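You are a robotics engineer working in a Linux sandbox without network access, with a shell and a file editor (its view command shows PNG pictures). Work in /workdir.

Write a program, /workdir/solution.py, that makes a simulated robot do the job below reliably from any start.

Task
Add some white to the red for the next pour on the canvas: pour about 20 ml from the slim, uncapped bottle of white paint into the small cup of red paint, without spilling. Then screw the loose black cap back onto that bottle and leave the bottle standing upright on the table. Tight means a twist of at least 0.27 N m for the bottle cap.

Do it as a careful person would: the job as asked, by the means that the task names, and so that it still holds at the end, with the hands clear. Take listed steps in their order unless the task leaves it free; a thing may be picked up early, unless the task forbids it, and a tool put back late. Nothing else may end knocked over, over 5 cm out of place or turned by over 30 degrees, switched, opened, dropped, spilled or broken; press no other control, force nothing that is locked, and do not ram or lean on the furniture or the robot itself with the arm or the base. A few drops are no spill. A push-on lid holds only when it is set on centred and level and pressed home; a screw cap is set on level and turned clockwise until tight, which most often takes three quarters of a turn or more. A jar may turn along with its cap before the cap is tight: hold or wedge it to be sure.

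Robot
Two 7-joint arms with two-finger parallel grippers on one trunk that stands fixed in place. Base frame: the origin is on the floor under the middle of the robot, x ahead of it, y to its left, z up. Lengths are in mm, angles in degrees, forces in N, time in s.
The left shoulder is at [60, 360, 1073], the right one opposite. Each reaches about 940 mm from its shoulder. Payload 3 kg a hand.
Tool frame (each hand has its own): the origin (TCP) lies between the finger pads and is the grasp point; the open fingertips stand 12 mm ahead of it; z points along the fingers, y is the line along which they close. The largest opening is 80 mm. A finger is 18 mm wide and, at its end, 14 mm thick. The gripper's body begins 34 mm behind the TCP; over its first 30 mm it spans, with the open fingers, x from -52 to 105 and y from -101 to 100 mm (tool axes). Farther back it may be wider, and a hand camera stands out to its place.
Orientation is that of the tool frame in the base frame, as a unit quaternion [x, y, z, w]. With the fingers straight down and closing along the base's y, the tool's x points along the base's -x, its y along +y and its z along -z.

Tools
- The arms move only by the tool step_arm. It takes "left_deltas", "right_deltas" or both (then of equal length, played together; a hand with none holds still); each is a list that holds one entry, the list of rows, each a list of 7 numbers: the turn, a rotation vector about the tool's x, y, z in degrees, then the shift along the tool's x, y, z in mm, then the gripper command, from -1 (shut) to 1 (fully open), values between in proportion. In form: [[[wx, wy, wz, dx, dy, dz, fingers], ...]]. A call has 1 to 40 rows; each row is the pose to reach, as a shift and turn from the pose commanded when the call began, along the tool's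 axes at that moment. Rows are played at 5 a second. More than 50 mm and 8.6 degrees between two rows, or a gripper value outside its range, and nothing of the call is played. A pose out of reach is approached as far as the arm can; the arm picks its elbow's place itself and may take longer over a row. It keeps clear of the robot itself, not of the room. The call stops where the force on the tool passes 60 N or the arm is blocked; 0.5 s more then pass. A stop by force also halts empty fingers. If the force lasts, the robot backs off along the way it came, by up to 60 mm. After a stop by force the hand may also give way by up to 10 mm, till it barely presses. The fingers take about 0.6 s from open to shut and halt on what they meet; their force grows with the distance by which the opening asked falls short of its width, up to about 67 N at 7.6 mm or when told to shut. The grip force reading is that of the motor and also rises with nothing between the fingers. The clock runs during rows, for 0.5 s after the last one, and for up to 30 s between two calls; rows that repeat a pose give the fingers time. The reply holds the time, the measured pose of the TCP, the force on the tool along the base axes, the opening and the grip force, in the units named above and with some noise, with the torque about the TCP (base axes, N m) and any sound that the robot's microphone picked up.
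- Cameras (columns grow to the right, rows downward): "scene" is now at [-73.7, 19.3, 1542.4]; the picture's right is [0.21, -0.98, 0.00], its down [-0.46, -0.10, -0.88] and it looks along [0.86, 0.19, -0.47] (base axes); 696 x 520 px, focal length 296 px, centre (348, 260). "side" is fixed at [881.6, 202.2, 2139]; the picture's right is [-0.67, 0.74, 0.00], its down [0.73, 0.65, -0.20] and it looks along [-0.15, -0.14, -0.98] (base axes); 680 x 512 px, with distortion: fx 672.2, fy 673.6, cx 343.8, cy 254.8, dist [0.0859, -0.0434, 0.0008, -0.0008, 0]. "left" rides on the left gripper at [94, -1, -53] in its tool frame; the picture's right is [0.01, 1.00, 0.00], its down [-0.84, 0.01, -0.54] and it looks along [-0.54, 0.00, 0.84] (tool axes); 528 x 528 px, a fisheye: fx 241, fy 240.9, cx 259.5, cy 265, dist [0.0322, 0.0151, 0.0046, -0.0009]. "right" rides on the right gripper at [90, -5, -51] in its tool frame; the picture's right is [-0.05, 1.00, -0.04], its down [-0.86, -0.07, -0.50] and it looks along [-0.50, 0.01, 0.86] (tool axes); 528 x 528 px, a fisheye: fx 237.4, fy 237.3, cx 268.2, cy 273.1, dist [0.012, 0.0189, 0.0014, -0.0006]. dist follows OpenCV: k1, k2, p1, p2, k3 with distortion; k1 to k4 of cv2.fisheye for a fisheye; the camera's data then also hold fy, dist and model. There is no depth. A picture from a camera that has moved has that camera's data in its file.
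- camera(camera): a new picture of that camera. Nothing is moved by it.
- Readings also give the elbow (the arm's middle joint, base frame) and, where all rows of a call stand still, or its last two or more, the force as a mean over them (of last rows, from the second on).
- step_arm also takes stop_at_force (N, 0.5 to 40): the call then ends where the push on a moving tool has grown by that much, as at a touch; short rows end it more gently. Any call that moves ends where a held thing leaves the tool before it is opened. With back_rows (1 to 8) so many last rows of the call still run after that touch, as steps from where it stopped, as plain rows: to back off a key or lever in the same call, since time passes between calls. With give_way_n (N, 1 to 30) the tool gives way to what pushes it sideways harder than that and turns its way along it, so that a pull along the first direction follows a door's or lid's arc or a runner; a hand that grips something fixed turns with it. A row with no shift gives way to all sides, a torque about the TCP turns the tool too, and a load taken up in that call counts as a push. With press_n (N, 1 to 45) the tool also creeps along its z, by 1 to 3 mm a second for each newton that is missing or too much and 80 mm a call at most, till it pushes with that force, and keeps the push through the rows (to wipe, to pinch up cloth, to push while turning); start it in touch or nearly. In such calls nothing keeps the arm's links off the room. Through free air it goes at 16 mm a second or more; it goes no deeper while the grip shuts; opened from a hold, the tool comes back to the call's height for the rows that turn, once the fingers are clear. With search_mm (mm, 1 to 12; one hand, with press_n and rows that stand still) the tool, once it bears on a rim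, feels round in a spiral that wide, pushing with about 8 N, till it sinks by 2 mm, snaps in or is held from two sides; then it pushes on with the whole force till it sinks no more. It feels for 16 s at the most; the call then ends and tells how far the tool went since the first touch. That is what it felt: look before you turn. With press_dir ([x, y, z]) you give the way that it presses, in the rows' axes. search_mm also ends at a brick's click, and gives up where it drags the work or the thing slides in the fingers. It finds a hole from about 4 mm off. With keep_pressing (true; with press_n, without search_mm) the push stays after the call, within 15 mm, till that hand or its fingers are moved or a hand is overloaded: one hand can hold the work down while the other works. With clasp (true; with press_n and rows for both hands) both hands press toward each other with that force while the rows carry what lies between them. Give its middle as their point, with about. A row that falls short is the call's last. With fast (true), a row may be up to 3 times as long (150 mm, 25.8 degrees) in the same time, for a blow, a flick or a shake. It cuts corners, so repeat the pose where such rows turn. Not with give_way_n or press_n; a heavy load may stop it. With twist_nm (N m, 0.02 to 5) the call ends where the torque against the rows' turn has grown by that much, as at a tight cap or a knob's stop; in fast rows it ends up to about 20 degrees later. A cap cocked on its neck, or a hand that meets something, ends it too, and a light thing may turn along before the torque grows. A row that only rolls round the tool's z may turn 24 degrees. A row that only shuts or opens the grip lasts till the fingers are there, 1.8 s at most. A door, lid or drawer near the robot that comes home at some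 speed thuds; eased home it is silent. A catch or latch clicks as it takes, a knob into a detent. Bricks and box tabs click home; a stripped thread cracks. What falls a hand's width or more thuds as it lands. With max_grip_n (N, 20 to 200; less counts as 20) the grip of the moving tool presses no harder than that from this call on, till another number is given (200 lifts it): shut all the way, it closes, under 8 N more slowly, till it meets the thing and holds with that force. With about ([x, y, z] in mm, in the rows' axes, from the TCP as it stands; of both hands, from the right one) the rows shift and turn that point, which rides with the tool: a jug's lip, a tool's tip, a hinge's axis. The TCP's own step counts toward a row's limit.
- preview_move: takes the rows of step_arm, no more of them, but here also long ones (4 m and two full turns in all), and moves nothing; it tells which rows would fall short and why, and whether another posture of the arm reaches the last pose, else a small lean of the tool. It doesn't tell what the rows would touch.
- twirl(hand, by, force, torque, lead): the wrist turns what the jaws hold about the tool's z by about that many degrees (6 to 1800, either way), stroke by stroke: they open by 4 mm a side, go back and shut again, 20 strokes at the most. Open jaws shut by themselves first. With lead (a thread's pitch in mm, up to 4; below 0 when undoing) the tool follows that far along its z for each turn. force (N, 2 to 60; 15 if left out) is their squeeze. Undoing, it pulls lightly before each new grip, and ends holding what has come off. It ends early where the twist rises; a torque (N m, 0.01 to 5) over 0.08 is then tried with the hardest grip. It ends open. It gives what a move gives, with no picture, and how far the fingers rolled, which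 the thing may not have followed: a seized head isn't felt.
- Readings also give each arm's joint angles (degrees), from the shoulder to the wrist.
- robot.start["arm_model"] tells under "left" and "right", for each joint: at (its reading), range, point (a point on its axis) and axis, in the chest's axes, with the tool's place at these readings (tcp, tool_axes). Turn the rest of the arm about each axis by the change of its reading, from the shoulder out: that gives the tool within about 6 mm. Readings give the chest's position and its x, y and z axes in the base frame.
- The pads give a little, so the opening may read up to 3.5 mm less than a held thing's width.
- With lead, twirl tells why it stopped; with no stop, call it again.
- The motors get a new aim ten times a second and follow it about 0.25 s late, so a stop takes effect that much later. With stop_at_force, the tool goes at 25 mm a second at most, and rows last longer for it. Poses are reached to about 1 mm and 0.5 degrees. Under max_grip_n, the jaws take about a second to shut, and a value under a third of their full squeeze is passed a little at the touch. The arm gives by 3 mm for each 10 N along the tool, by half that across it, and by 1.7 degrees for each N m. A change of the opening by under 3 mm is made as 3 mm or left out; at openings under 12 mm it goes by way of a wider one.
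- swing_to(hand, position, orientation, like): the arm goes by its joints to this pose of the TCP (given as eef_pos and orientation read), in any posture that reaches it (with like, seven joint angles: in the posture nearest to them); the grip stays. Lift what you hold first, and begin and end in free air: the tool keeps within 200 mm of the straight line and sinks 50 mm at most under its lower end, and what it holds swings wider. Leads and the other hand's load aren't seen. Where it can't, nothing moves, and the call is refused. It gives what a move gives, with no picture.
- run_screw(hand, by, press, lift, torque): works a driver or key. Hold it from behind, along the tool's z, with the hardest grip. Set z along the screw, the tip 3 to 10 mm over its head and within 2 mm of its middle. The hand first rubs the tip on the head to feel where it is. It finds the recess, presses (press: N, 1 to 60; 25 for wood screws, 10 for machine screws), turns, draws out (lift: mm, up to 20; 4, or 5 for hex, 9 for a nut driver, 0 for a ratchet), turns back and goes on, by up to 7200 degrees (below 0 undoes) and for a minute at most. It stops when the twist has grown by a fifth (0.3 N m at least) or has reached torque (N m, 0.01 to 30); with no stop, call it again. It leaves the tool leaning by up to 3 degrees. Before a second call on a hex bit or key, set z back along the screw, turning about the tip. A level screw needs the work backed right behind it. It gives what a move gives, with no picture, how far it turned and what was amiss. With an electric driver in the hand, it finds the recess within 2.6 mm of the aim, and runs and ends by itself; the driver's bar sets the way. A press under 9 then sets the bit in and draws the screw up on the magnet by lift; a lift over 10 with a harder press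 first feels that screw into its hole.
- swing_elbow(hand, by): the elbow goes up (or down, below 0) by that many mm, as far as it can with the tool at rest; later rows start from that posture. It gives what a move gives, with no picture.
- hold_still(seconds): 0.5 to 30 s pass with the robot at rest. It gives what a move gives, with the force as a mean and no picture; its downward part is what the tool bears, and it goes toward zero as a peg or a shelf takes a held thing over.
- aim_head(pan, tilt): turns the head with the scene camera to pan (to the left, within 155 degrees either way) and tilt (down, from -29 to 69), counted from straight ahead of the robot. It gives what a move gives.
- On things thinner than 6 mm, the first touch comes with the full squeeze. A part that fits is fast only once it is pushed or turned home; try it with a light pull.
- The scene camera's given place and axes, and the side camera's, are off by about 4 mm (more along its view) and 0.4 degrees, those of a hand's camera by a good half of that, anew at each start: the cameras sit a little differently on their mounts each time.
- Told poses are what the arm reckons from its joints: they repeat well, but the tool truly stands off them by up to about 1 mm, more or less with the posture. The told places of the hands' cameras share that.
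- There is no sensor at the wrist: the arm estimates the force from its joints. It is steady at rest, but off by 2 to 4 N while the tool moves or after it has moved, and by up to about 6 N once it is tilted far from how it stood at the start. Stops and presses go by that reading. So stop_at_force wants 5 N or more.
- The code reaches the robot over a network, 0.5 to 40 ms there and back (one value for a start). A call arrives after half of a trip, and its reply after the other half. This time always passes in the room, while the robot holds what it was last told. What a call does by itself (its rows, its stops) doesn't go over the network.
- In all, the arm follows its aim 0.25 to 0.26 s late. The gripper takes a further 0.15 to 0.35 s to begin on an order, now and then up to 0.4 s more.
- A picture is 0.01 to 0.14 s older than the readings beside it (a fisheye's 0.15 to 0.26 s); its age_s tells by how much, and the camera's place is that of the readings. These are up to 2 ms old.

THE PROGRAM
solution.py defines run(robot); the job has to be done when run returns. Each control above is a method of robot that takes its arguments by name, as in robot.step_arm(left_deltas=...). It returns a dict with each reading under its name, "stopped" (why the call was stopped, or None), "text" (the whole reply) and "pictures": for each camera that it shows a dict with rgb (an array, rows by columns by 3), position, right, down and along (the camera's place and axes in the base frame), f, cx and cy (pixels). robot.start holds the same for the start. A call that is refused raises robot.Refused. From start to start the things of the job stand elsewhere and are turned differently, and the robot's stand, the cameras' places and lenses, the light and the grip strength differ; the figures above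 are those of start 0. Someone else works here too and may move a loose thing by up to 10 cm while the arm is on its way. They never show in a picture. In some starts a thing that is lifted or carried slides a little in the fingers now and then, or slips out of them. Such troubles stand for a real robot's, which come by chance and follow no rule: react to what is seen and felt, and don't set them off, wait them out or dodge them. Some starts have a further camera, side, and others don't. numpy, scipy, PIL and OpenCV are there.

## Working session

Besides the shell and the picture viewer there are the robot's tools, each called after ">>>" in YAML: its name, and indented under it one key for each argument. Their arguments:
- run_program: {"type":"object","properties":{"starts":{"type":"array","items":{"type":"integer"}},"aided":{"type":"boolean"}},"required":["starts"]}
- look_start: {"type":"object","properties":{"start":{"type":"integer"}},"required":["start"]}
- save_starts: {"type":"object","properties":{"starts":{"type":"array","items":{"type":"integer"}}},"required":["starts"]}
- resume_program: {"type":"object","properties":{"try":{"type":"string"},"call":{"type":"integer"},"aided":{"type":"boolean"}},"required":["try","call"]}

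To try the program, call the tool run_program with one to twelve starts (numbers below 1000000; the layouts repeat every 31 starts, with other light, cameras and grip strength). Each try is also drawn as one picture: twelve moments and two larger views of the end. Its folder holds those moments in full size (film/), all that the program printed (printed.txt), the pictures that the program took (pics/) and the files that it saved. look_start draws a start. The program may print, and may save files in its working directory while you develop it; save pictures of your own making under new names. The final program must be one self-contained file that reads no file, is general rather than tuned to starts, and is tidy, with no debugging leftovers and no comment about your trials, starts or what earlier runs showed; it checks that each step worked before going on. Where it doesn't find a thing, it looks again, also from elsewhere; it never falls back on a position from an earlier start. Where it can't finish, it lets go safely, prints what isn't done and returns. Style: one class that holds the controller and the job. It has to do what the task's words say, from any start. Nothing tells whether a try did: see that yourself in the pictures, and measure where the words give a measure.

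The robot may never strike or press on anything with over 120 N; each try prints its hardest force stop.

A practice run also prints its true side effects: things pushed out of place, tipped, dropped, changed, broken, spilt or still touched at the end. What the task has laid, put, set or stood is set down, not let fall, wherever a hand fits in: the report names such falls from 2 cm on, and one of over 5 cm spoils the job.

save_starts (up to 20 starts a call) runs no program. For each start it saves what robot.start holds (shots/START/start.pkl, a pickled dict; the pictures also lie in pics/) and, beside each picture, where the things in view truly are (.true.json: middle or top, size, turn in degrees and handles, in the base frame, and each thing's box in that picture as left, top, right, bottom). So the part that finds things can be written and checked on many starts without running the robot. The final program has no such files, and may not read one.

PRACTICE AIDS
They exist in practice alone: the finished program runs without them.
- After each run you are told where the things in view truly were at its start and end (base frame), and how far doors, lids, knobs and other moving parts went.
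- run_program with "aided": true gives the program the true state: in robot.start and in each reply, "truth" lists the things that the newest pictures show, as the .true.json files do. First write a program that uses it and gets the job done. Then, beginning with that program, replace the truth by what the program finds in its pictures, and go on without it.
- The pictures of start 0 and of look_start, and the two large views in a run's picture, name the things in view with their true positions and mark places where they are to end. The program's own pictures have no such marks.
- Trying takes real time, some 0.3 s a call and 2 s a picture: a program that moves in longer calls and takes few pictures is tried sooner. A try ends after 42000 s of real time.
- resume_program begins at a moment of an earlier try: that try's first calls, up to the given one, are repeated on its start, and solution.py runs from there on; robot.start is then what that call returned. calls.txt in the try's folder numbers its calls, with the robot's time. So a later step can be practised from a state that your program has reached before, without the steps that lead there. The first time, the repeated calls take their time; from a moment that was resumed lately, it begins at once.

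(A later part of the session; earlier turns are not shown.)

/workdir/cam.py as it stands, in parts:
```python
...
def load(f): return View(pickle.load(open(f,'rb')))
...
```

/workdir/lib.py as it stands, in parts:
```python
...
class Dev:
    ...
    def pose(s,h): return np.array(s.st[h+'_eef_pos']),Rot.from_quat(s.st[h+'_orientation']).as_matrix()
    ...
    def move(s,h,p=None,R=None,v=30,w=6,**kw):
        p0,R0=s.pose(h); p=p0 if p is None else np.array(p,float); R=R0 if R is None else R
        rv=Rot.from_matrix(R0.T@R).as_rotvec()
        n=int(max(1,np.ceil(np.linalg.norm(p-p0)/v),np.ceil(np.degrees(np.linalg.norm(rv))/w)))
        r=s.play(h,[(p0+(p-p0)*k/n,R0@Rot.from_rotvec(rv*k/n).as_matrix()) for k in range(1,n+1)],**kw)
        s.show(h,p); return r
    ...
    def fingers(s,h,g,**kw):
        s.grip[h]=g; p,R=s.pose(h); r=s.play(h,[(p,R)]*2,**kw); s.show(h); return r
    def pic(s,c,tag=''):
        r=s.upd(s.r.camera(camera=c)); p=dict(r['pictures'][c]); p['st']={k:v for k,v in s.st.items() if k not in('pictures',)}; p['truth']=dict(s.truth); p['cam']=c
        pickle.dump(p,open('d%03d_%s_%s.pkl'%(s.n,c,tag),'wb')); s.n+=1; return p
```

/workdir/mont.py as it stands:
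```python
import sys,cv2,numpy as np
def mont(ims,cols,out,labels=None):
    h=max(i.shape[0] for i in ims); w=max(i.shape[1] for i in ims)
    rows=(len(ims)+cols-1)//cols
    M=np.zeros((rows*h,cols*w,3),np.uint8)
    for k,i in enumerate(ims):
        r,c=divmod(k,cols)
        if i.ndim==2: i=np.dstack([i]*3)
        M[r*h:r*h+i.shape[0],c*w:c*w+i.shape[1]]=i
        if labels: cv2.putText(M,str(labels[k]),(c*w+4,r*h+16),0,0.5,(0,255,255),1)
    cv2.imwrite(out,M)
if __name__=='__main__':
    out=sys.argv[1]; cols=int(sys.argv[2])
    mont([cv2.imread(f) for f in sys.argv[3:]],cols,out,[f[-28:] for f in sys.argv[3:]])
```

View /workdir/v/a.png

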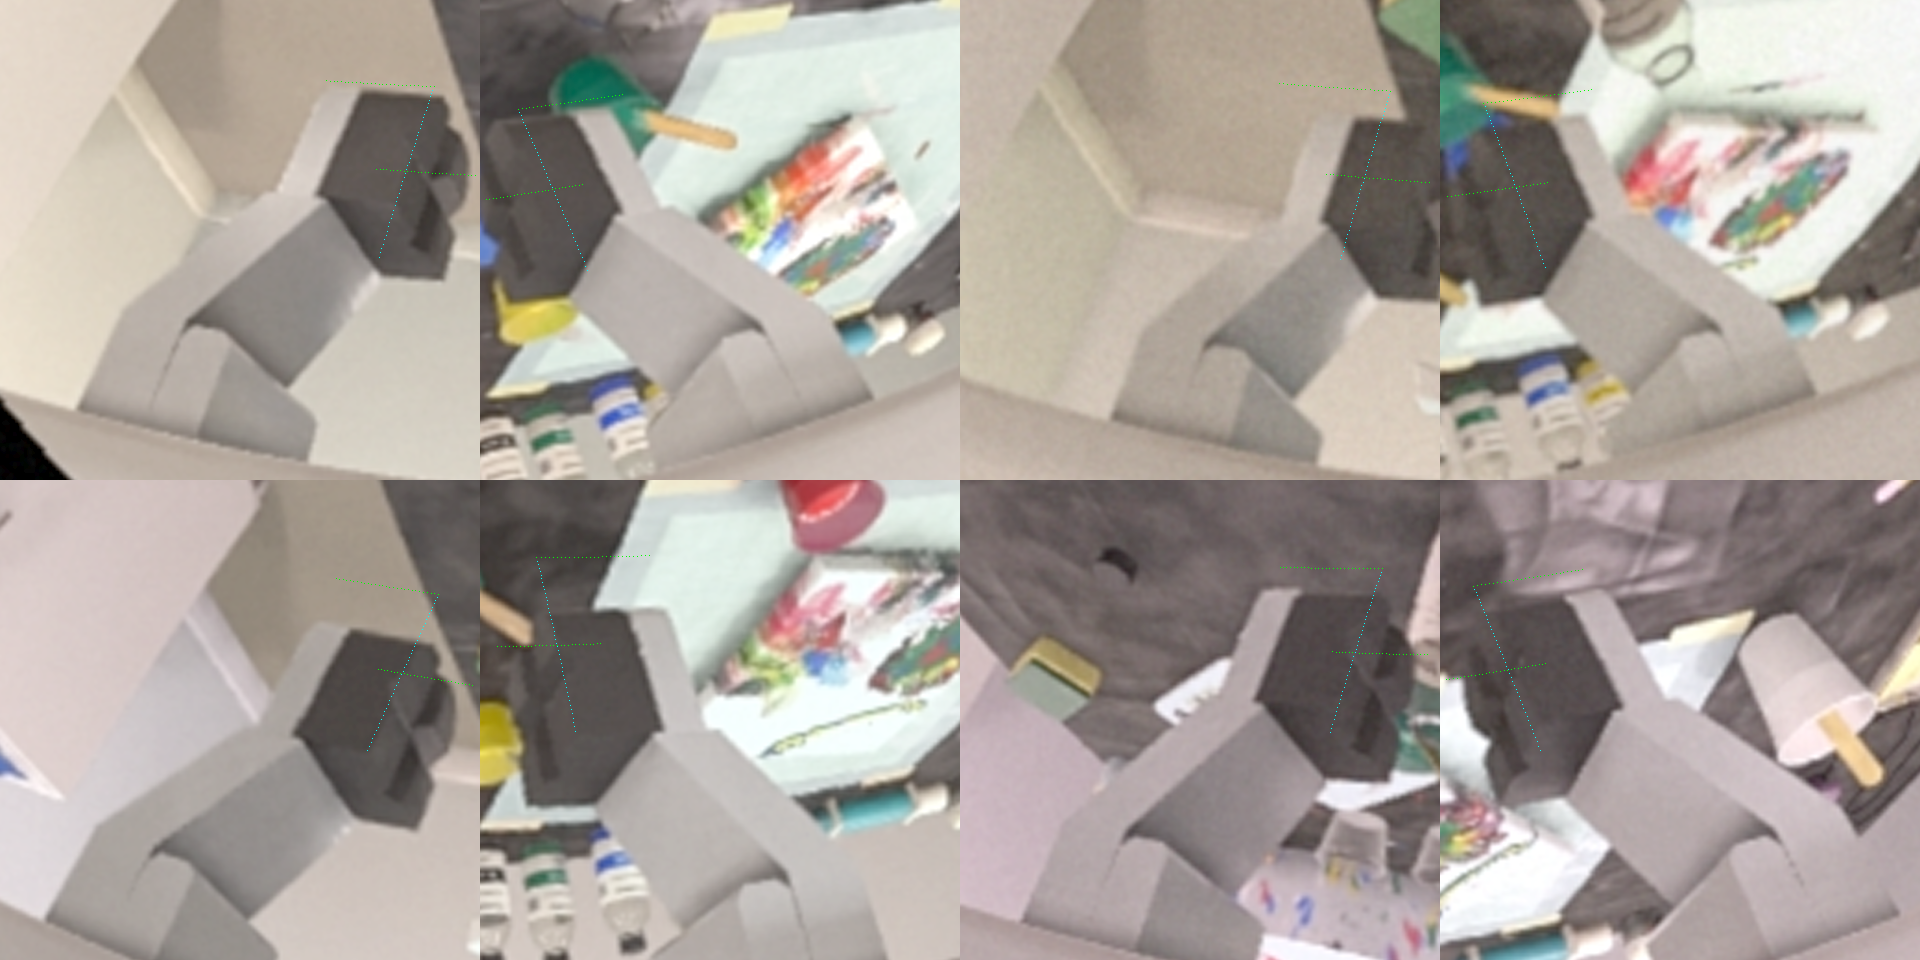

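```bash
cd /workdir; mkdir -p src; cat > src/a_base.py <<'E'
"""Pour about 20 ml of white paint into the cup of red paint, then screw the cap onto the bottle.

Lengths are in mm, angles in degrees and volumes in ml. Places are in the base frame unless they
are said to be in a tool frame.
"""
from types import SimpleNamespace

import cv2
import numpy as np
from scipy import ndimage
from scipy.optimize import least_squares
from scipy.spatial.transform import Rotation

UP = np.array([0.0, 0.0, 1.0])
HANDS = ("left", "right")
E
cat > src/c_geom.py <<'E'


# ---------------------------------------------------------------- geometry

def turn(axis, degrees):
    """The matrix of a turn about an axis."""
    axis = np.asarray(axis, float)
    return Rotation.from_rotvec(axis / np.linalg.norm(axis) * np.radians(degrees)).as_matrix()


def heading(degrees):
    """The level unit vector (or vectors) at this azimuth."""
    a = np.radians(degrees)
    return np.stack([np.cos(a), np.sin(a), np.zeros_like(a)], -1)


def azimuth(vector):
    return np.degrees(np.arctan2(vector[..., 1], vector[..., 0]))


def unit(vector):
    return vector / np.maximum(np.linalg.norm(vector, axis=-1, keepdims=True), 1e-9)


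def apart(a, b):
    """The level distance between two places."""
    return np.linalg.norm((np.asarray(a) - np.asarray(b))[..., :2], axis=-1)


def spokes(count):
    return heading(np.arange(count) * 360.0 / count)


def grid(xs, ys, zs):
    return np.stack(np.meshgrid(xs, ys, zs, indexing="ij"), -1).astype(float)


# ---------------------------------------------------------------- pictures

def make_view(picture):
    """A picture with its camera's data, and the image planes that the searches work on."""
    u, _, vt = np.linalg.svd(np.array([picture["right"], picture["down"], picture["along"]], float))
    rgb = np.asarray(picture["rgb"], np.float32)
    fisheye = picture.get("model") == "fisheye"
    return SimpleNamespace(
        rgb=rgb, grey=rgb.mean(2), place=np.array(picture["position"], float), axes=u @ vt,
        focal=np.array([picture["f"], picture.get("fy", picture["f"])]),
        centre=np.array([picture["cx"], picture["cy"]]) - 0.5,
        lens=np.array(picture["dist"], float) if fisheye else None,
        valid=np.ones(rgb.shape[:2], np.float32))


def project(view, points):
    """The pixels (column, row) at which the view shows the points."""
    local = (points - view.place) @ view.axes.T
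    if view.lens is None:
        flat = local[..., :2] / np.maximum(local[..., 2:], 1e-3)
    else:
        off_axis = np.maximum(np.hypot(local[..., 0], local[..., 1]), 1e-9)
        angle = np.arctan2(off_axis, local[..., 2])
        square, k = np.minimum(angle, 1.6) ** 2, view.lens
        bent = angle * (1 + square * (k[0] + square * (k[1] + square * (k[2] + square * k[3]))))
        flat = local[..., :2] * (bent / off_axis)[..., None]
    return flat * view.focal + view.centre


def read(image, pixels):
    """The values of an image plane at these pixels; zero outside the picture."""
    return ndimage.map_coordinates(image, [pixels[..., 1], pixels[..., 0]], order=1)


def fit_edges(sights, outline, guess, reaches, stiffness=0.0):
    """Fit a model to the places where an image falls off most steeply.

    sights is a list of (view, image). outline(view, parameters) gives points on the model's edges,
    the edges' directions there, and directions toward their dim side. Each round looks as many
    pixels to either side as its entry of reaches says. Returns the parameters, the share of edge
    points that agree with them, and the median contrast at those.
    """
    guess = np.array(guess, float)
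    best = guess
    for reach in reaches:
        steps = np.arange(-reach - 1.5, reach + 1.6, 0.25)
        found = []
        for view, image in sights:
            points, along, outward = outline(view, best)
            pixels = project(view, points)
            normal = unit(project(view, points + 0.1 * along) - pixels)[:, ::-1] * [1, -1]
            normal *= np.sign(((project(view, points + 0.1 * outward) - pixels) * normal).sum(1))[:, None]
            lines = pixels[:, None] + normal[:, None] * steps[:, None]
            fall = -4 * ndimage.gaussian_filter1d(read(image, lines), 3, axis=1, order=1)[:, 6:-6]
            shift = steps[6:-6][fall.argmax(1)]
            usable = (read(view.valid, lines).min(1) > 0.99) & (np.abs(shift) < reach) & (fall.max(1) > 0)
            found.append((view, pixels + normal * shift[:, None], normal, usable, fall.max(1)))
        usable = np.concatenate([f[3] for f in found])
        if usable.sum() < 8:
            return best, 0.0, 0.0

        def misfit(parameters):
            errors = [((project(view, outline(view, parameters)[0]) - aim) * normal).sum(1)[use]
                      for view, aim, normal, use, _ in found]
            return np.concatenate(errors + [(parameters - guess) * stiffness])

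        fit = least_squares(misfit, best, loss="cauchy", f_scale=max(0.4, reach / 6))
        best = fit.x
    agree = np.abs(fit.fun[:usable.sum()]) < 0.9
    contrast = np.concatenate([f[4] for f in found])[usable][agree]
    return best, agree.sum() / len(usable), float(np.median(contrast)) if agree.any() else 0.0


def camera_offset(view, gap):
    """How far a hand camera stands from its told place, judged by the seams behind the finger pads.

    The view is given in the tool frame. Returns None where the seams aren't seen.
    """
    x, depth, z = PAD_CORNER
    run = np.linspace(1.5, 14, 12)[:, None]
    points, along, inward = [], [], []
    for side in (-1, 1):
        for direction in ([0, 0, 1.0], [-1.0, 0, 0]):
            points.append([x, side * (gap / 2 + depth), z] + run * direction)
            along.append(0 * run + direction)
            inward.append(0 * run + [0, -side, 0])
    points, along, inward = (np.concatenate(part) for part in (points, along, inward))
    image = np.log(cv2.GaussianBlur(view.grey, (0, 0), 0.8) + 20)
    span = np.arange(-12, 12.1, 1.0)
    offsets = grid(span, span, span).reshape(-1, 1, 3)
    step = (read(image, project(view, points - 1.2 * inward - offsets))
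            - read(image, project(view, points + 1.2 * inward - offsets)))
    start = offsets[np.minimum(step, 0.5).sum(1).argmax(), 0]
    offset, share, _ = fit_edges([(view, view.grey)], lambda _, d: (points - d, along, inward), start, (3, 2))
    return offset if share > 0.7 else None
E
cat > src/b_const.py <<'E'
PAD_CORNER = (8.75, 10.5, -9.0)
E
cat > dv.py <<'E'
import pickle,glob,os,json
for f in sorted(glob.glob('/workdir/src/*.py')): exec(compile(open(f).read(),f,'exec'))
from mont import mont
np.set_printoptions(precision=2,suppress=True,linewidth=200)
def in_tool(v,st,h):
    R=Rotation.from_quat(st[h+'_orientation']).as_matrix(); t=np.array(st[h+'_eef_pos'])
    w=SimpleNamespace(**vars(v)); w.place=R.T@(v.place-t); w.axes=v.axes@R; return w
def crop(v,P,half,size=360,pts=(),gamma=1):
    u=project(v,np.array(P,float)); k=size/(2*half)
    M=np.array([[k,0,size/2-k*u[0]],[0,k,size/2-k*u[1]]])
    im=cv2.warpAffine(v.rgb[:,:,::-1].astype(np.uint8),M,(size,size),flags=cv2.INTER_CUBIC)
    if gamma!=1: im=(255*(im/255.)**gamma).astype(np.uint8)
    for i,Q in enumerate(pts):
        for q in project(v,Q).reshape(-1,2):
            q=(q-u)*k+size/2
            if 0<=q[0]<size-1 and 0<=q[1]<size-1: im[int(round(q[1])),int(round(q[0]))]=[(0,255,0),(255,255,0),(0,255,255),(255,0,255)][i%4]
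    return im
E
cat > t.py <<'E'
from dv import *
O=[]
for i in sorted(int(d) for d in os.listdir('shots')):
    s=pickle.load(open(f'shots/{i}/start.pkl','rb'))
    for h in HANDS:
        o=camera_offset(in_tool(make_view(s['pictures'][h]),s,h),80)
        if o is None: print(i,h,'fail')
        else: O.append(o)
O=np.array(O); print(len(O),O.mean(0),O.std(0),O.min(0),O.max(0))
for r in ('008_start22','008_start5'):
  for f in sorted(glob.glob(f'runs/{r}/d*_left*'))+sorted(glob.glob(f'runs/{r}/d*_right*')):
    p=pickle.load(open(f,'rb')); h=p['cam']; g=p['st'][h+'_finger_gap']
    print(f[-20:],g,camera_offset(in_tool(make_view(p),p['st'],h),g))
E
python3 t.py
```

```text
102 [ 3.21  0.05 -6.67] [2.25 1.69 2.64] [ -4.53  -7.53 -12.05] [8.68 3.19 0.89]
d001_left_survey.pkl 80.0 [ 0.55 -1.57 -1.62]
t22/d003_left_up.pkl 80.0 [ 0.26 -0.7  -1.57]
22/d004_left_pre.pkl 80.0 [ 0.21 -0.93 -1.95]
2/d005_left_held.pkl 51.3 [ 1.19 -1.17 -2.48]
22/d006_left_set.pkl 51.3 [ 1.17 -1.13 -2.43]
2/d013_left_over.pkl 51.3 [ 1.21 -1.14 -2.52]
/d014_left_touch.pkl 51.4 [ 1.22 -1.19 -2.48]
t22/d016_left_tw.pkl 51.3 [ 0.95 -1.12 -2.49]
22/d017_left_end.pkl 80.0 [ 0.26 -0.98 -1.73]
002_right_survey.pkl 80.0 [  5.75  -1.23 -11.38]
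2/d007_right_far.pkl 80.0 [  5.44  -1.66 -11.1 ]
2/d008_right_mid.pkl 80.0 [  5.68  -1.45 -11.17]
/d009_right_near.pkl 55.9 [  6.12  -1.22 -12.08]
/d010_right_held.pkl 29.8 [  7.53  -1.55 -13.78]
011_right_lifted.pkl 29.8 [  7.55  -1.47 -14.14]
/d012_right_over.pkl 29.8 [  7.36  -1.53 -13.64]
d015_right_touch.pkl 29.8 [  7.07  -1.53 -14.17]
d001_left_survey.pkl 80.0 [ 3.71  2.11 -7.39]
rt5/d003_left_up.pkl 80.0 [ 4.22  2.57 -7.06]
t5/d004_left_pre.pkl 80.0 [ 4.14  2.2  -7.38]
5/d005_left_held.pkl 52.0 [ 4.83  2.28 -8.03]
t5/d006_left_set.pkl 52.0 [ 4.74  2.29 -8.35]
5/d013_left_over.pkl 52.0 [ 4.7   2.07 -8.46]
/d014_left_touch.pkl 52.0 [ 4.7   2.17 -8.3 ]
rt5/d016_left_tw.pkl 52.0 [ 4.69  2.22 -8.46]
t5/d017_left_end.pkl 80.0 [ 4.12  2.35 -7.25]
002_right_survey.pkl 80.0 [ 1.93  0.26 -0.7 ]
5/d007_right_far.pkl 80.0 [ 1.81  0.28 -0.91]
5/d008_right_mid.pkl 80.0 [ 1.97 -0.01 -0.51]
/d009_right_near.pkl 55.9 [ 2.33 -0.12 -0.98]
/d010_right_held.pkl 29.5 [ 3.46  0.37 -2.45]
011_right_lifted.pkl 29.5 [ 3.88  0.17 -2.53]
/d012_right_over.pkl 29.5 [ 3.53  0.21 -2.23]
d015_right_touch.pkl 29.5 [ 3.67  0.23 -2.8 ]
```

```bash
cd /workdir; cat > t.py <<'E'
import dv
from dv import *
V=[]
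for i in sorted(int(d) for d in os.listdir('shots')):
    s=pickle.load(open(f'shots/{i}/start.pkl','rb'))
    for h in HANDS:
        v=in_tool(make_view(s['pictures'][h]),s,h); v.rgb=None; V.append(v)
for pc in [(8.75,10.5,-9),(8.75,10.9,-6.5),(8.75,13,-6.5)]:
    dv.PAD_CORNER=pc
    O=np.array([o for o in (camera_offset(v,80) for v in V) if o is not None]); print(pc,len(O),O.mean(0),O.std(0),np.corrcoef(O.T)[0,2])
    for r in ('008_start22','008_start5'):
      o=[]
      for f in sorted(glob.glob(f'runs/{r}/d*_right*'))[2:5]:
        p=pickle.load(open(f,'rb')); h=p['cam']; g=p['st'][h+'_finger_gap']
        o.append(camera_offset(in_tool(make_view(p),p['st'],h),g))
      print('   ',*o)
E
python3 t.py
```

```text
(8.75, 10.5, -9) 102 [ 3.21  0.05 -6.67] [2.25 1.69 2.64] -0.524769360448453
    [  5.68  -1.45 -11.17] [  6.12  -1.22 -12.08] [  7.53  -1.55 -13.78]
    [ 1.97 -0.01 -0.51] [ 2.33 -0.12 -0.98] [ 3.46  0.37 -2.45]
(8.75, 10.9, -6.5) 102 [ 3.97  0.13 -4.64] [2.17 1.53 2.76] -0.5722708905268896
    [ 6.34 -1.45 -9.07] [  6.97  -1.22 -10.16] [  8.82  -1.56 -12.18]
    [2.6  0.03 1.66] [ 3.16 -0.07  1.07] [ 4.73  0.46 -0.66]
(8.75, 13, -6.5) 102 [ 7.22  0.06 -6.55] [2.36 1.79 2.75] -0.5149645034353362
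    [  9.81  -1.47 -11.25] [ 11.58  -1.25 -13.05] [  9.92  -3.37 -12.63]
    [ 5.97  0.24 -0.12] [ 7.62  0.22 -1.3 ] [11.63  0.91 -4.46]
```

```bash
cd /workdir; sed -i 's/for pc in .*/for pc in [(8.75,8.4,-4.3),(6.75,9.6,-3.2),(8.75,9.6,-5.5),(8.75,9,-5)]:/' t.py; python3 t.py
```

```text
(8.75, 8.4, -4.3) 102 [-0.05  0.12 -0.04] [2.09 1.46 2.64] -0.5831302895346645
    [ 2.22 -1.45 -4.27] [ 1.54 -1.2  -4.5 ] [ 0.42 -1.5  -4.5 ]
    [-1.39 -0.23  5.97] [-2.13 -0.39  6.11] [14.3   6.42 -3.42]
(6.75, 9.6, -3.2) 102 [-0.12  0.12 -0.09] [2.13 1.49 2.7 ] -0.5794952033101659
    [ 2.21 -1.45 -4.43] [ 2.14 -1.22 -5.06] [ 2.48 -1.53 -6.02]
    [-1.47 -0.11  6.06] [-1.58 -0.24  5.83] [-1.46  0.2   4.88]
(8.75, 9.6, -5.5) 102 [ 1.88  0.12 -2.39] [2.13 1.49 2.7 ] -0.5789408401535455
    [ 4.2  -1.44 -6.73] [ 4.15 -1.2  -7.36] [ 4.49 -1.53 -8.32]
    [ 0.55 -0.1   3.75] [ 0.43 -0.24  3.55] [0.54 0.21 2.59]
(8.75, 9, -5) 102 [ 0.91  0.12 -1.32] [2.11 1.47 2.67] -0.5810544360082452
    [ 3.21 -1.44 -5.59] [ 2.85 -1.2  -6.02] [ 2.45 -1.51 -6.55]
    [-0.44 -0.17  4.76] [-0.85 -0.3   4.74] [-1.43  0.09  4.1 ]
```

```bash
cd /workdir; echo "PAD_CORNER = (7.15, 9.35, -3.45)" > src/b_const.py; tail -8 runs/008_start22/calls.txt; cat > e6.py <<'E'
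def run(robot):
    d=Dev(robot); T=d.truth
    def tr(tag): print(tag,[(T[n]['centre'],T[n]['yaw'],T[n]['tilt']) for n in('white paint bottle',) if n in T])
    d.pic('left'); tr('before')
    d.fingers('left',1); d.pic('left'); tr('open')
    p,R=d.pose('left')
    for k in range(1,4):
        d.move('left',p-R[:,2]*30*k+[0,0,k]); d.pic('left'); tr('back')
E
cat lib.py e6.py > solution.py
```

```text
37 39.4 s camera
38 67.8 s twirl
39 67.8 s camera
40 68.9 s step_arm
41 70.0 s step_arm
42 71.3 s step_arm
43 72.5 s step_arm
44 72.5 s camera
```

>>> resume_program:
  try: "008_start22"
  call: 41
  aided: true

```text
start 22: the program ran to its end; ended at 74 s after 9 calls; force stops 0; side effects: none; picture: runs/009_start22/film.png
truly, at the start (base frame, mm): white paint bottle middle [799.0, 94.0, 874.0], turned -133.0 degrees; red paint cup middle [776.0, 346.0, 824.0], turned 155.0 degrees; bottle cap middle [780.0, -131.0, 805.0], turned -71.0 degrees
truly, at the end (base frame, mm): white paint bottle middle [700.0, -12.0, 874.0], turned -152.0 degrees; red paint cup middle [776.0, 346.0, 824.0], turned 155.0 degrees; bottle cap middle [700.0, -12.0, 946.0], turned -16.0 degrees; scale tare button middle [945.0, -186.0, 817.0], slid to -0.0 (shut 0.0, open 2.0); blue-tipped stir stick middle [1027.0, 93.0, 843.0], turned 117.0 degrees; green-tipped stir stick middle [995.0, 174.0, 845.0], turned 124.0 degrees; green paint cup middle [1008.0, 155.0, 824.0], turned -78.0 degrees; blue paint cup middle [1037.0, 74.0, 824.0], turned -139.0 degrees; scale middle [1043.0, -157.0, 806.0], turned -106.0 degrees
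truly, parts that move: scale tare button slides from 0 (shut) to 2 (open) mm: -0 at the start, -0 to -0 on the way, -0 at the end; spray bottle trigger turns from 0 (shut) to 20 (open) degrees: -0 at the start, -0 to -0 on the way, -0 at the end
before [([698.0, 0.0, 874.0], -140.0, 0)]
t 71.4 left [699.7  -0.3 858.9] err None q [  39.4   46.7   -0.8  102.8 -131.5   68.2  -22. ] gap 80.0 0.0 F [-0.5, -2.4, 2.4] [0.29, 0.34, 0.17]
open [([702.0, -13.0, 874.0], -146.0, 0)]
t 72.3 left [670.6  -2.6 860.2] err [0.8 0.4 0.3] q [  41.2   44.    -0.1  107.9 -130.2   70.9  -21. ] gap 80.0 0.0 F [2.0, -3.1, 1.7] [0.2, 0.21, 0.3]
back [([700.0, -12.0, 874.0], -152.0, 0)]
t 73.3 left [638.8  -5.4 860.2] err [-1.1  0.3 -0.7] q [  43.1   41.7    0.7  112.8 -128.5   73.6  -20.2] gap 80.0 0.1 F [2.0, -2.4, 0.5] [0.17, 0.08, 0.23]
back [([700.0, -12.0, 874.0], -152.0, 0)]
t 74.0 left [610.6  -9.5 863. ] err [ 0.5 -1.1  1.1] q [  44.7   39.5    1.7  116.7 -126.7   76.   -19.7] gap 80.0 0.1 F [-0.7, -3.4, 0.5] [0.13, -0.06, 0.02]
back [([700.0, -12.0, 874.0], -152.0, 0)]
```

```bash
cd /workdir; cat > e6.py <<'E'
def run(robot):
    d=Dev(robot); T=d.truth
    def tr(tag): print(tag,[(T[n]['centre'],T[n]['yaw'],T[n]['tilt']) for n in('white paint bottle',) if n in T])
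    for g in (55,58,62,68,80):
        d.fingers('left',g/40-1); d.pic('left'); tr('open')
E
cat lib.py e6.py > solution.py
```

```text
(no output)
```

>>> resume_program:
  try: "008_start22"
  call: 41
  aided: true

```text
start 22: the program ran to its end; ended at 77 s after 10 calls; force stops 0; side effects: the hand isn't clear of bottle white; picture: runs/010_start22/film.png
truly, at the start (base frame, mm): white paint bottle middle [799.0, 94.0, 874.0], turned -133.0 degrees; red paint cup middle [776.0, 346.0, 824.0], turned 155.0 degrees; bottle cap middle [780.0, -131.0, 805.0], turned -71.0 degrees
truly, at the end (base frame, mm): white paint bottle middle [699.0, -4.0, 874.0], turned -142.0 degrees; red paint cup middle [776.0, 346.0, 824.0], turned 155.0 degrees; bottle cap middle [699.0, -4.0, 946.0], turned -6.0 degrees; scale tare button middle [945.0, -186.0, 817.0], slid to -0.0 (shut 0.0, open 2.0); blue-tipped stir stick middle [1027.0, 93.0, 843.0], turned 117.0 degrees; green-tipped stir stick middle [995.0, 174.0, 845.0], turned 124.0 degrees; green paint cup middle [1008.0, 155.0, 824.0], turned -78.0 degrees; blue paint cup middle [1037.0, 74.0, 824.0], turned -139.0 degrees; scale middle [1043.0, -157.0, 806.0], turned -106.0 degrees
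truly, parts that move: scale tare button slides from 0 (shut) to 2 (open) mm: -0 at the start, -0 to -0 on the way, -0 at the end
t 71.5 left [699.7  -0.3 858.9] err None q [  39.4   46.7   -0.8  102.8 -131.5   68.2  -22. ] gap 55.4 0.1 F [-0.5, -2.4, 2.3] [0.29, 0.35, 0.18]
open [([699.0, 0.0, 874.0], -142.0, 0)]
t 72.4 left [699.7  -0.3 858.8] err None q [  39.4   46.7   -0.8  102.8 -131.5   68.2  -22. ] gap 58.3 0.2 F [-0.3, -2.3, 2.3] [0.31, 0.37, 0.2]
open [([699.0, -2.0, 874.0], -142.0, 0)]
t 73.8 left [699.7  -0.3 858.8] err None q [  39.4   46.7   -0.8  102.8 -131.5   68.2  -22. ] gap 62.2 0.0 F [-0.3, -2.2, 2.3] [0.29, 0.37, 0.18]
open [([699.0, -4.0, 874.0], -142.0, 0)]
t 75.2 left [699.7  -0.3 858.9] err None q [  39.4   46.7   -0.8  102.8 -131.5   68.2  -22. ] gap 68.2 0.1 F [-0.3, -2.2, 2.3] [0.29, 0.36, 0.18]
open [([699.0, -4.0, 874.0], -142.0, 0)]
t 76.5 left [699.7  -0.3 858.8] err None q [  39.4   46.7   -0.8  102.8 -131.5   68.2  -22. ] gap 80.0 0.1 F [-0.3, -2.2, 2.3] [0.3, 0.36, 0.19]
open [([699.0, -4.0, 874.0], -142.0, 0)]
```

```bash
cd /workdir; cat > src/d_arm.py <<'E'


# ---------------------------------------------------------------- arms

def level_tool(yaw):
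    """Tool axes with the fingers level, pointing at this azimuth, and the camera on top."""
    ahead = heading(float(yaw))
    return np.column_stack([UP, np.cross(ahead, UP), ahead])


def down_tool(yaw, lean=0.0):
    """Tool axes with the fingers down and the camera facing this azimuth; lean tips the fingers that way."""
    return turn(UP, yaw) @ turn([0, 1, 0], -lean) @ np.diag([-1.0, 1.0, -1.0])


def make_arm(start, hand):
    model, chest = start["arm_model"][hand], np.array(start["chest position"])
    to_base = np.array(start["chest axes"])
    return SimpleNamespace(
        at=np.array(model["at"]), limits=np.array(model["range"]), mirror=1 if hand == "left" else -1,
        points=np.array(model["point"]) @ to_base + chest, axes=unit(np.array(model["axis"]) @ to_base),
        tcp=np.array(model["tcp"]) @ to_base + chest, tool=(np.array(model["tool_axes"]) @ to_base).T)


def arm_frames(arm, joints):
    """For each row of joint angles: the tool's place and axes, and the joints' points and axes."""
    count = len(joints)
    rotation, shift = np.tile(np.eye(3), (count, 1, 1)), np.zeros((count, 3))
    points, axes = [], []
    for point, axis, change in zip(arm.points, arm.axes, np.radians(joints - arm.at).T):
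        points.append(rotation @ point + shift)
        axes.append(rotation @ axis)
        rotation = rotation @ Rotation.from_rotvec(change[:, None] * axis).as_matrix()
        shift = points[-1] - rotation @ point
    return rotation @ arm.tcp + shift, rotation @ arm.tool, np.stack(points, 1), np.stack(axes, 1)


def arm_reach(arm, joints, places, tools, rounds=14):
    """Bring each posture to its pose by small joint steps.

    Returns the postures and their slack: the degrees left to the nearest joint limit or to a
    stretched elbow, below zero where the pose isn't reached.
    """
    low, high = arm.limits.T.copy()
    low[3] = STRAIGHT_ELBOW
    for _ in range(rounds):
        tcp, tool, points, axes = arm_frames(arm, joints)
        twist = Rotation.from_matrix(tools @ tool.transpose(0, 2, 1)).as_rotvec()
        error = np.concatenate([(places - tcp) / 300, twist], 1)
        rates = np.concatenate([np.cross(axes, tcp[:, None] - points) / 300, axes], 2)
        step = rates @ np.linalg.solve(rates.transpose(0, 2, 1) @ rates + 1e-3 * np.eye(6), error[..., None])
        step = np.degrees(step[..., 0])
        joints = np.clip(joints + step / np.maximum(1, np.abs(step).max(1, keepdims=True) / 20), low, high)
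    slack = np.minimum(joints - low, high - joints).min(1)
    return joints, np.where(np.abs(error).max(1) < 0.005, slack, -99.0)


def arm_balls(arm, joints):
    """For each posture, balls (x, y, z, radius) that fill out the open hand, the wrist and the forearm."""
    tcp, tool, points, axes = arm_frames(arm, joints)
    wrist, elbow, across = points[:, 5], points[:, 3], -arm.mirror * axes[:, 5]
    links = [wrist, wrist + 80 * across, wrist + 80 * across + 0.25 * (elbow - wrist), (wrist + elbow) / 2, elbow]
    centres = np.concatenate([tcp[:, None] + HAND_BALLS[:, :3] @ tool.transpose(0, 2, 1), np.stack(links, 1)], 1)
    radii = np.concatenate([HAND_BALLS[:, 3], [58, 52, 50, 70, 75]])
    return np.concatenate([centres, np.broadcast_to(radii[:, None], (*centres.shape[:2], 1))], 2)


def room_left(balls, posts):
    """For each set of balls, the least distance to any upright cylinder (x, y, top, radius)."""
    posts = np.array(posts, float).reshape(-1, 4)
    beside = apart(balls[:, :, None], posts) - posts[:, 3]
    above = balls[:, :, None, 2] - posts[:, 2]
    distance = np.hypot(np.maximum(beside, 0), np.maximum(above, 0)) + np.minimum(np.maximum(beside, above), 0)
    return (distance - balls[:, :, None, 3]).min((1, 2), initial=999.0)
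E
cat >> src/b_const.py <<'E'
STRAIGHT_ELBOW = 28.0
HAND_BALLS = np.array(
    [(0, side * y, z, r) for side in (-1, 1)
     for y, z, r in [(47, 2, 12), (55, -14, 13), (64, -27, 14), (83, -54, 24), (75, -78, 30), (42, -64, 32)]]
    + [(0, 0, -64, 32), (-37, 0, -58, 22), (95, 0, -62, 25), (60, 0, -85, 20),
       (0, 0, -120, 48), (0, 0, -165, 50), (0, 0, -215, 55)], float)
E
cat > t.py <<'E'
from dv import *
ims=[]
for f in ['runs/005_start22/d001_right_60.pkl','runs/006_start22/d015_right_90.pkl','runs/008_start22/d011_right_lifted.pkl','runs/004_start22/d006_side_.pkl']:
    p=pickle.load(open(f,'rb')); v=make_view(p); arm=make_arm(p['st'],'left')
    B=arm_balls(arm,np.array([p['st']['left_joint angles']]))[0]
    im=cv2.resize(p['rgb'][:,:,::-1],None,fx=1.4,fy=1.4)
    for b in B:
        d=unit(b[:3]-v.place); e1=unit(np.cross(d,[.3,.2,1])); e2=np.cross(d,e1); s=spokes(40)
        cv2.polylines(im,[(project(v,b[:3]+b[3]*(s[:,:1]*e1+s[:,1:2]*e2))*1.4).astype(np.int32)],True,(0,255,0),1)
    ims.append(im)
mont(ims,2,'v/a.png')
E
python3 t.py
```

```text
(no output)
```

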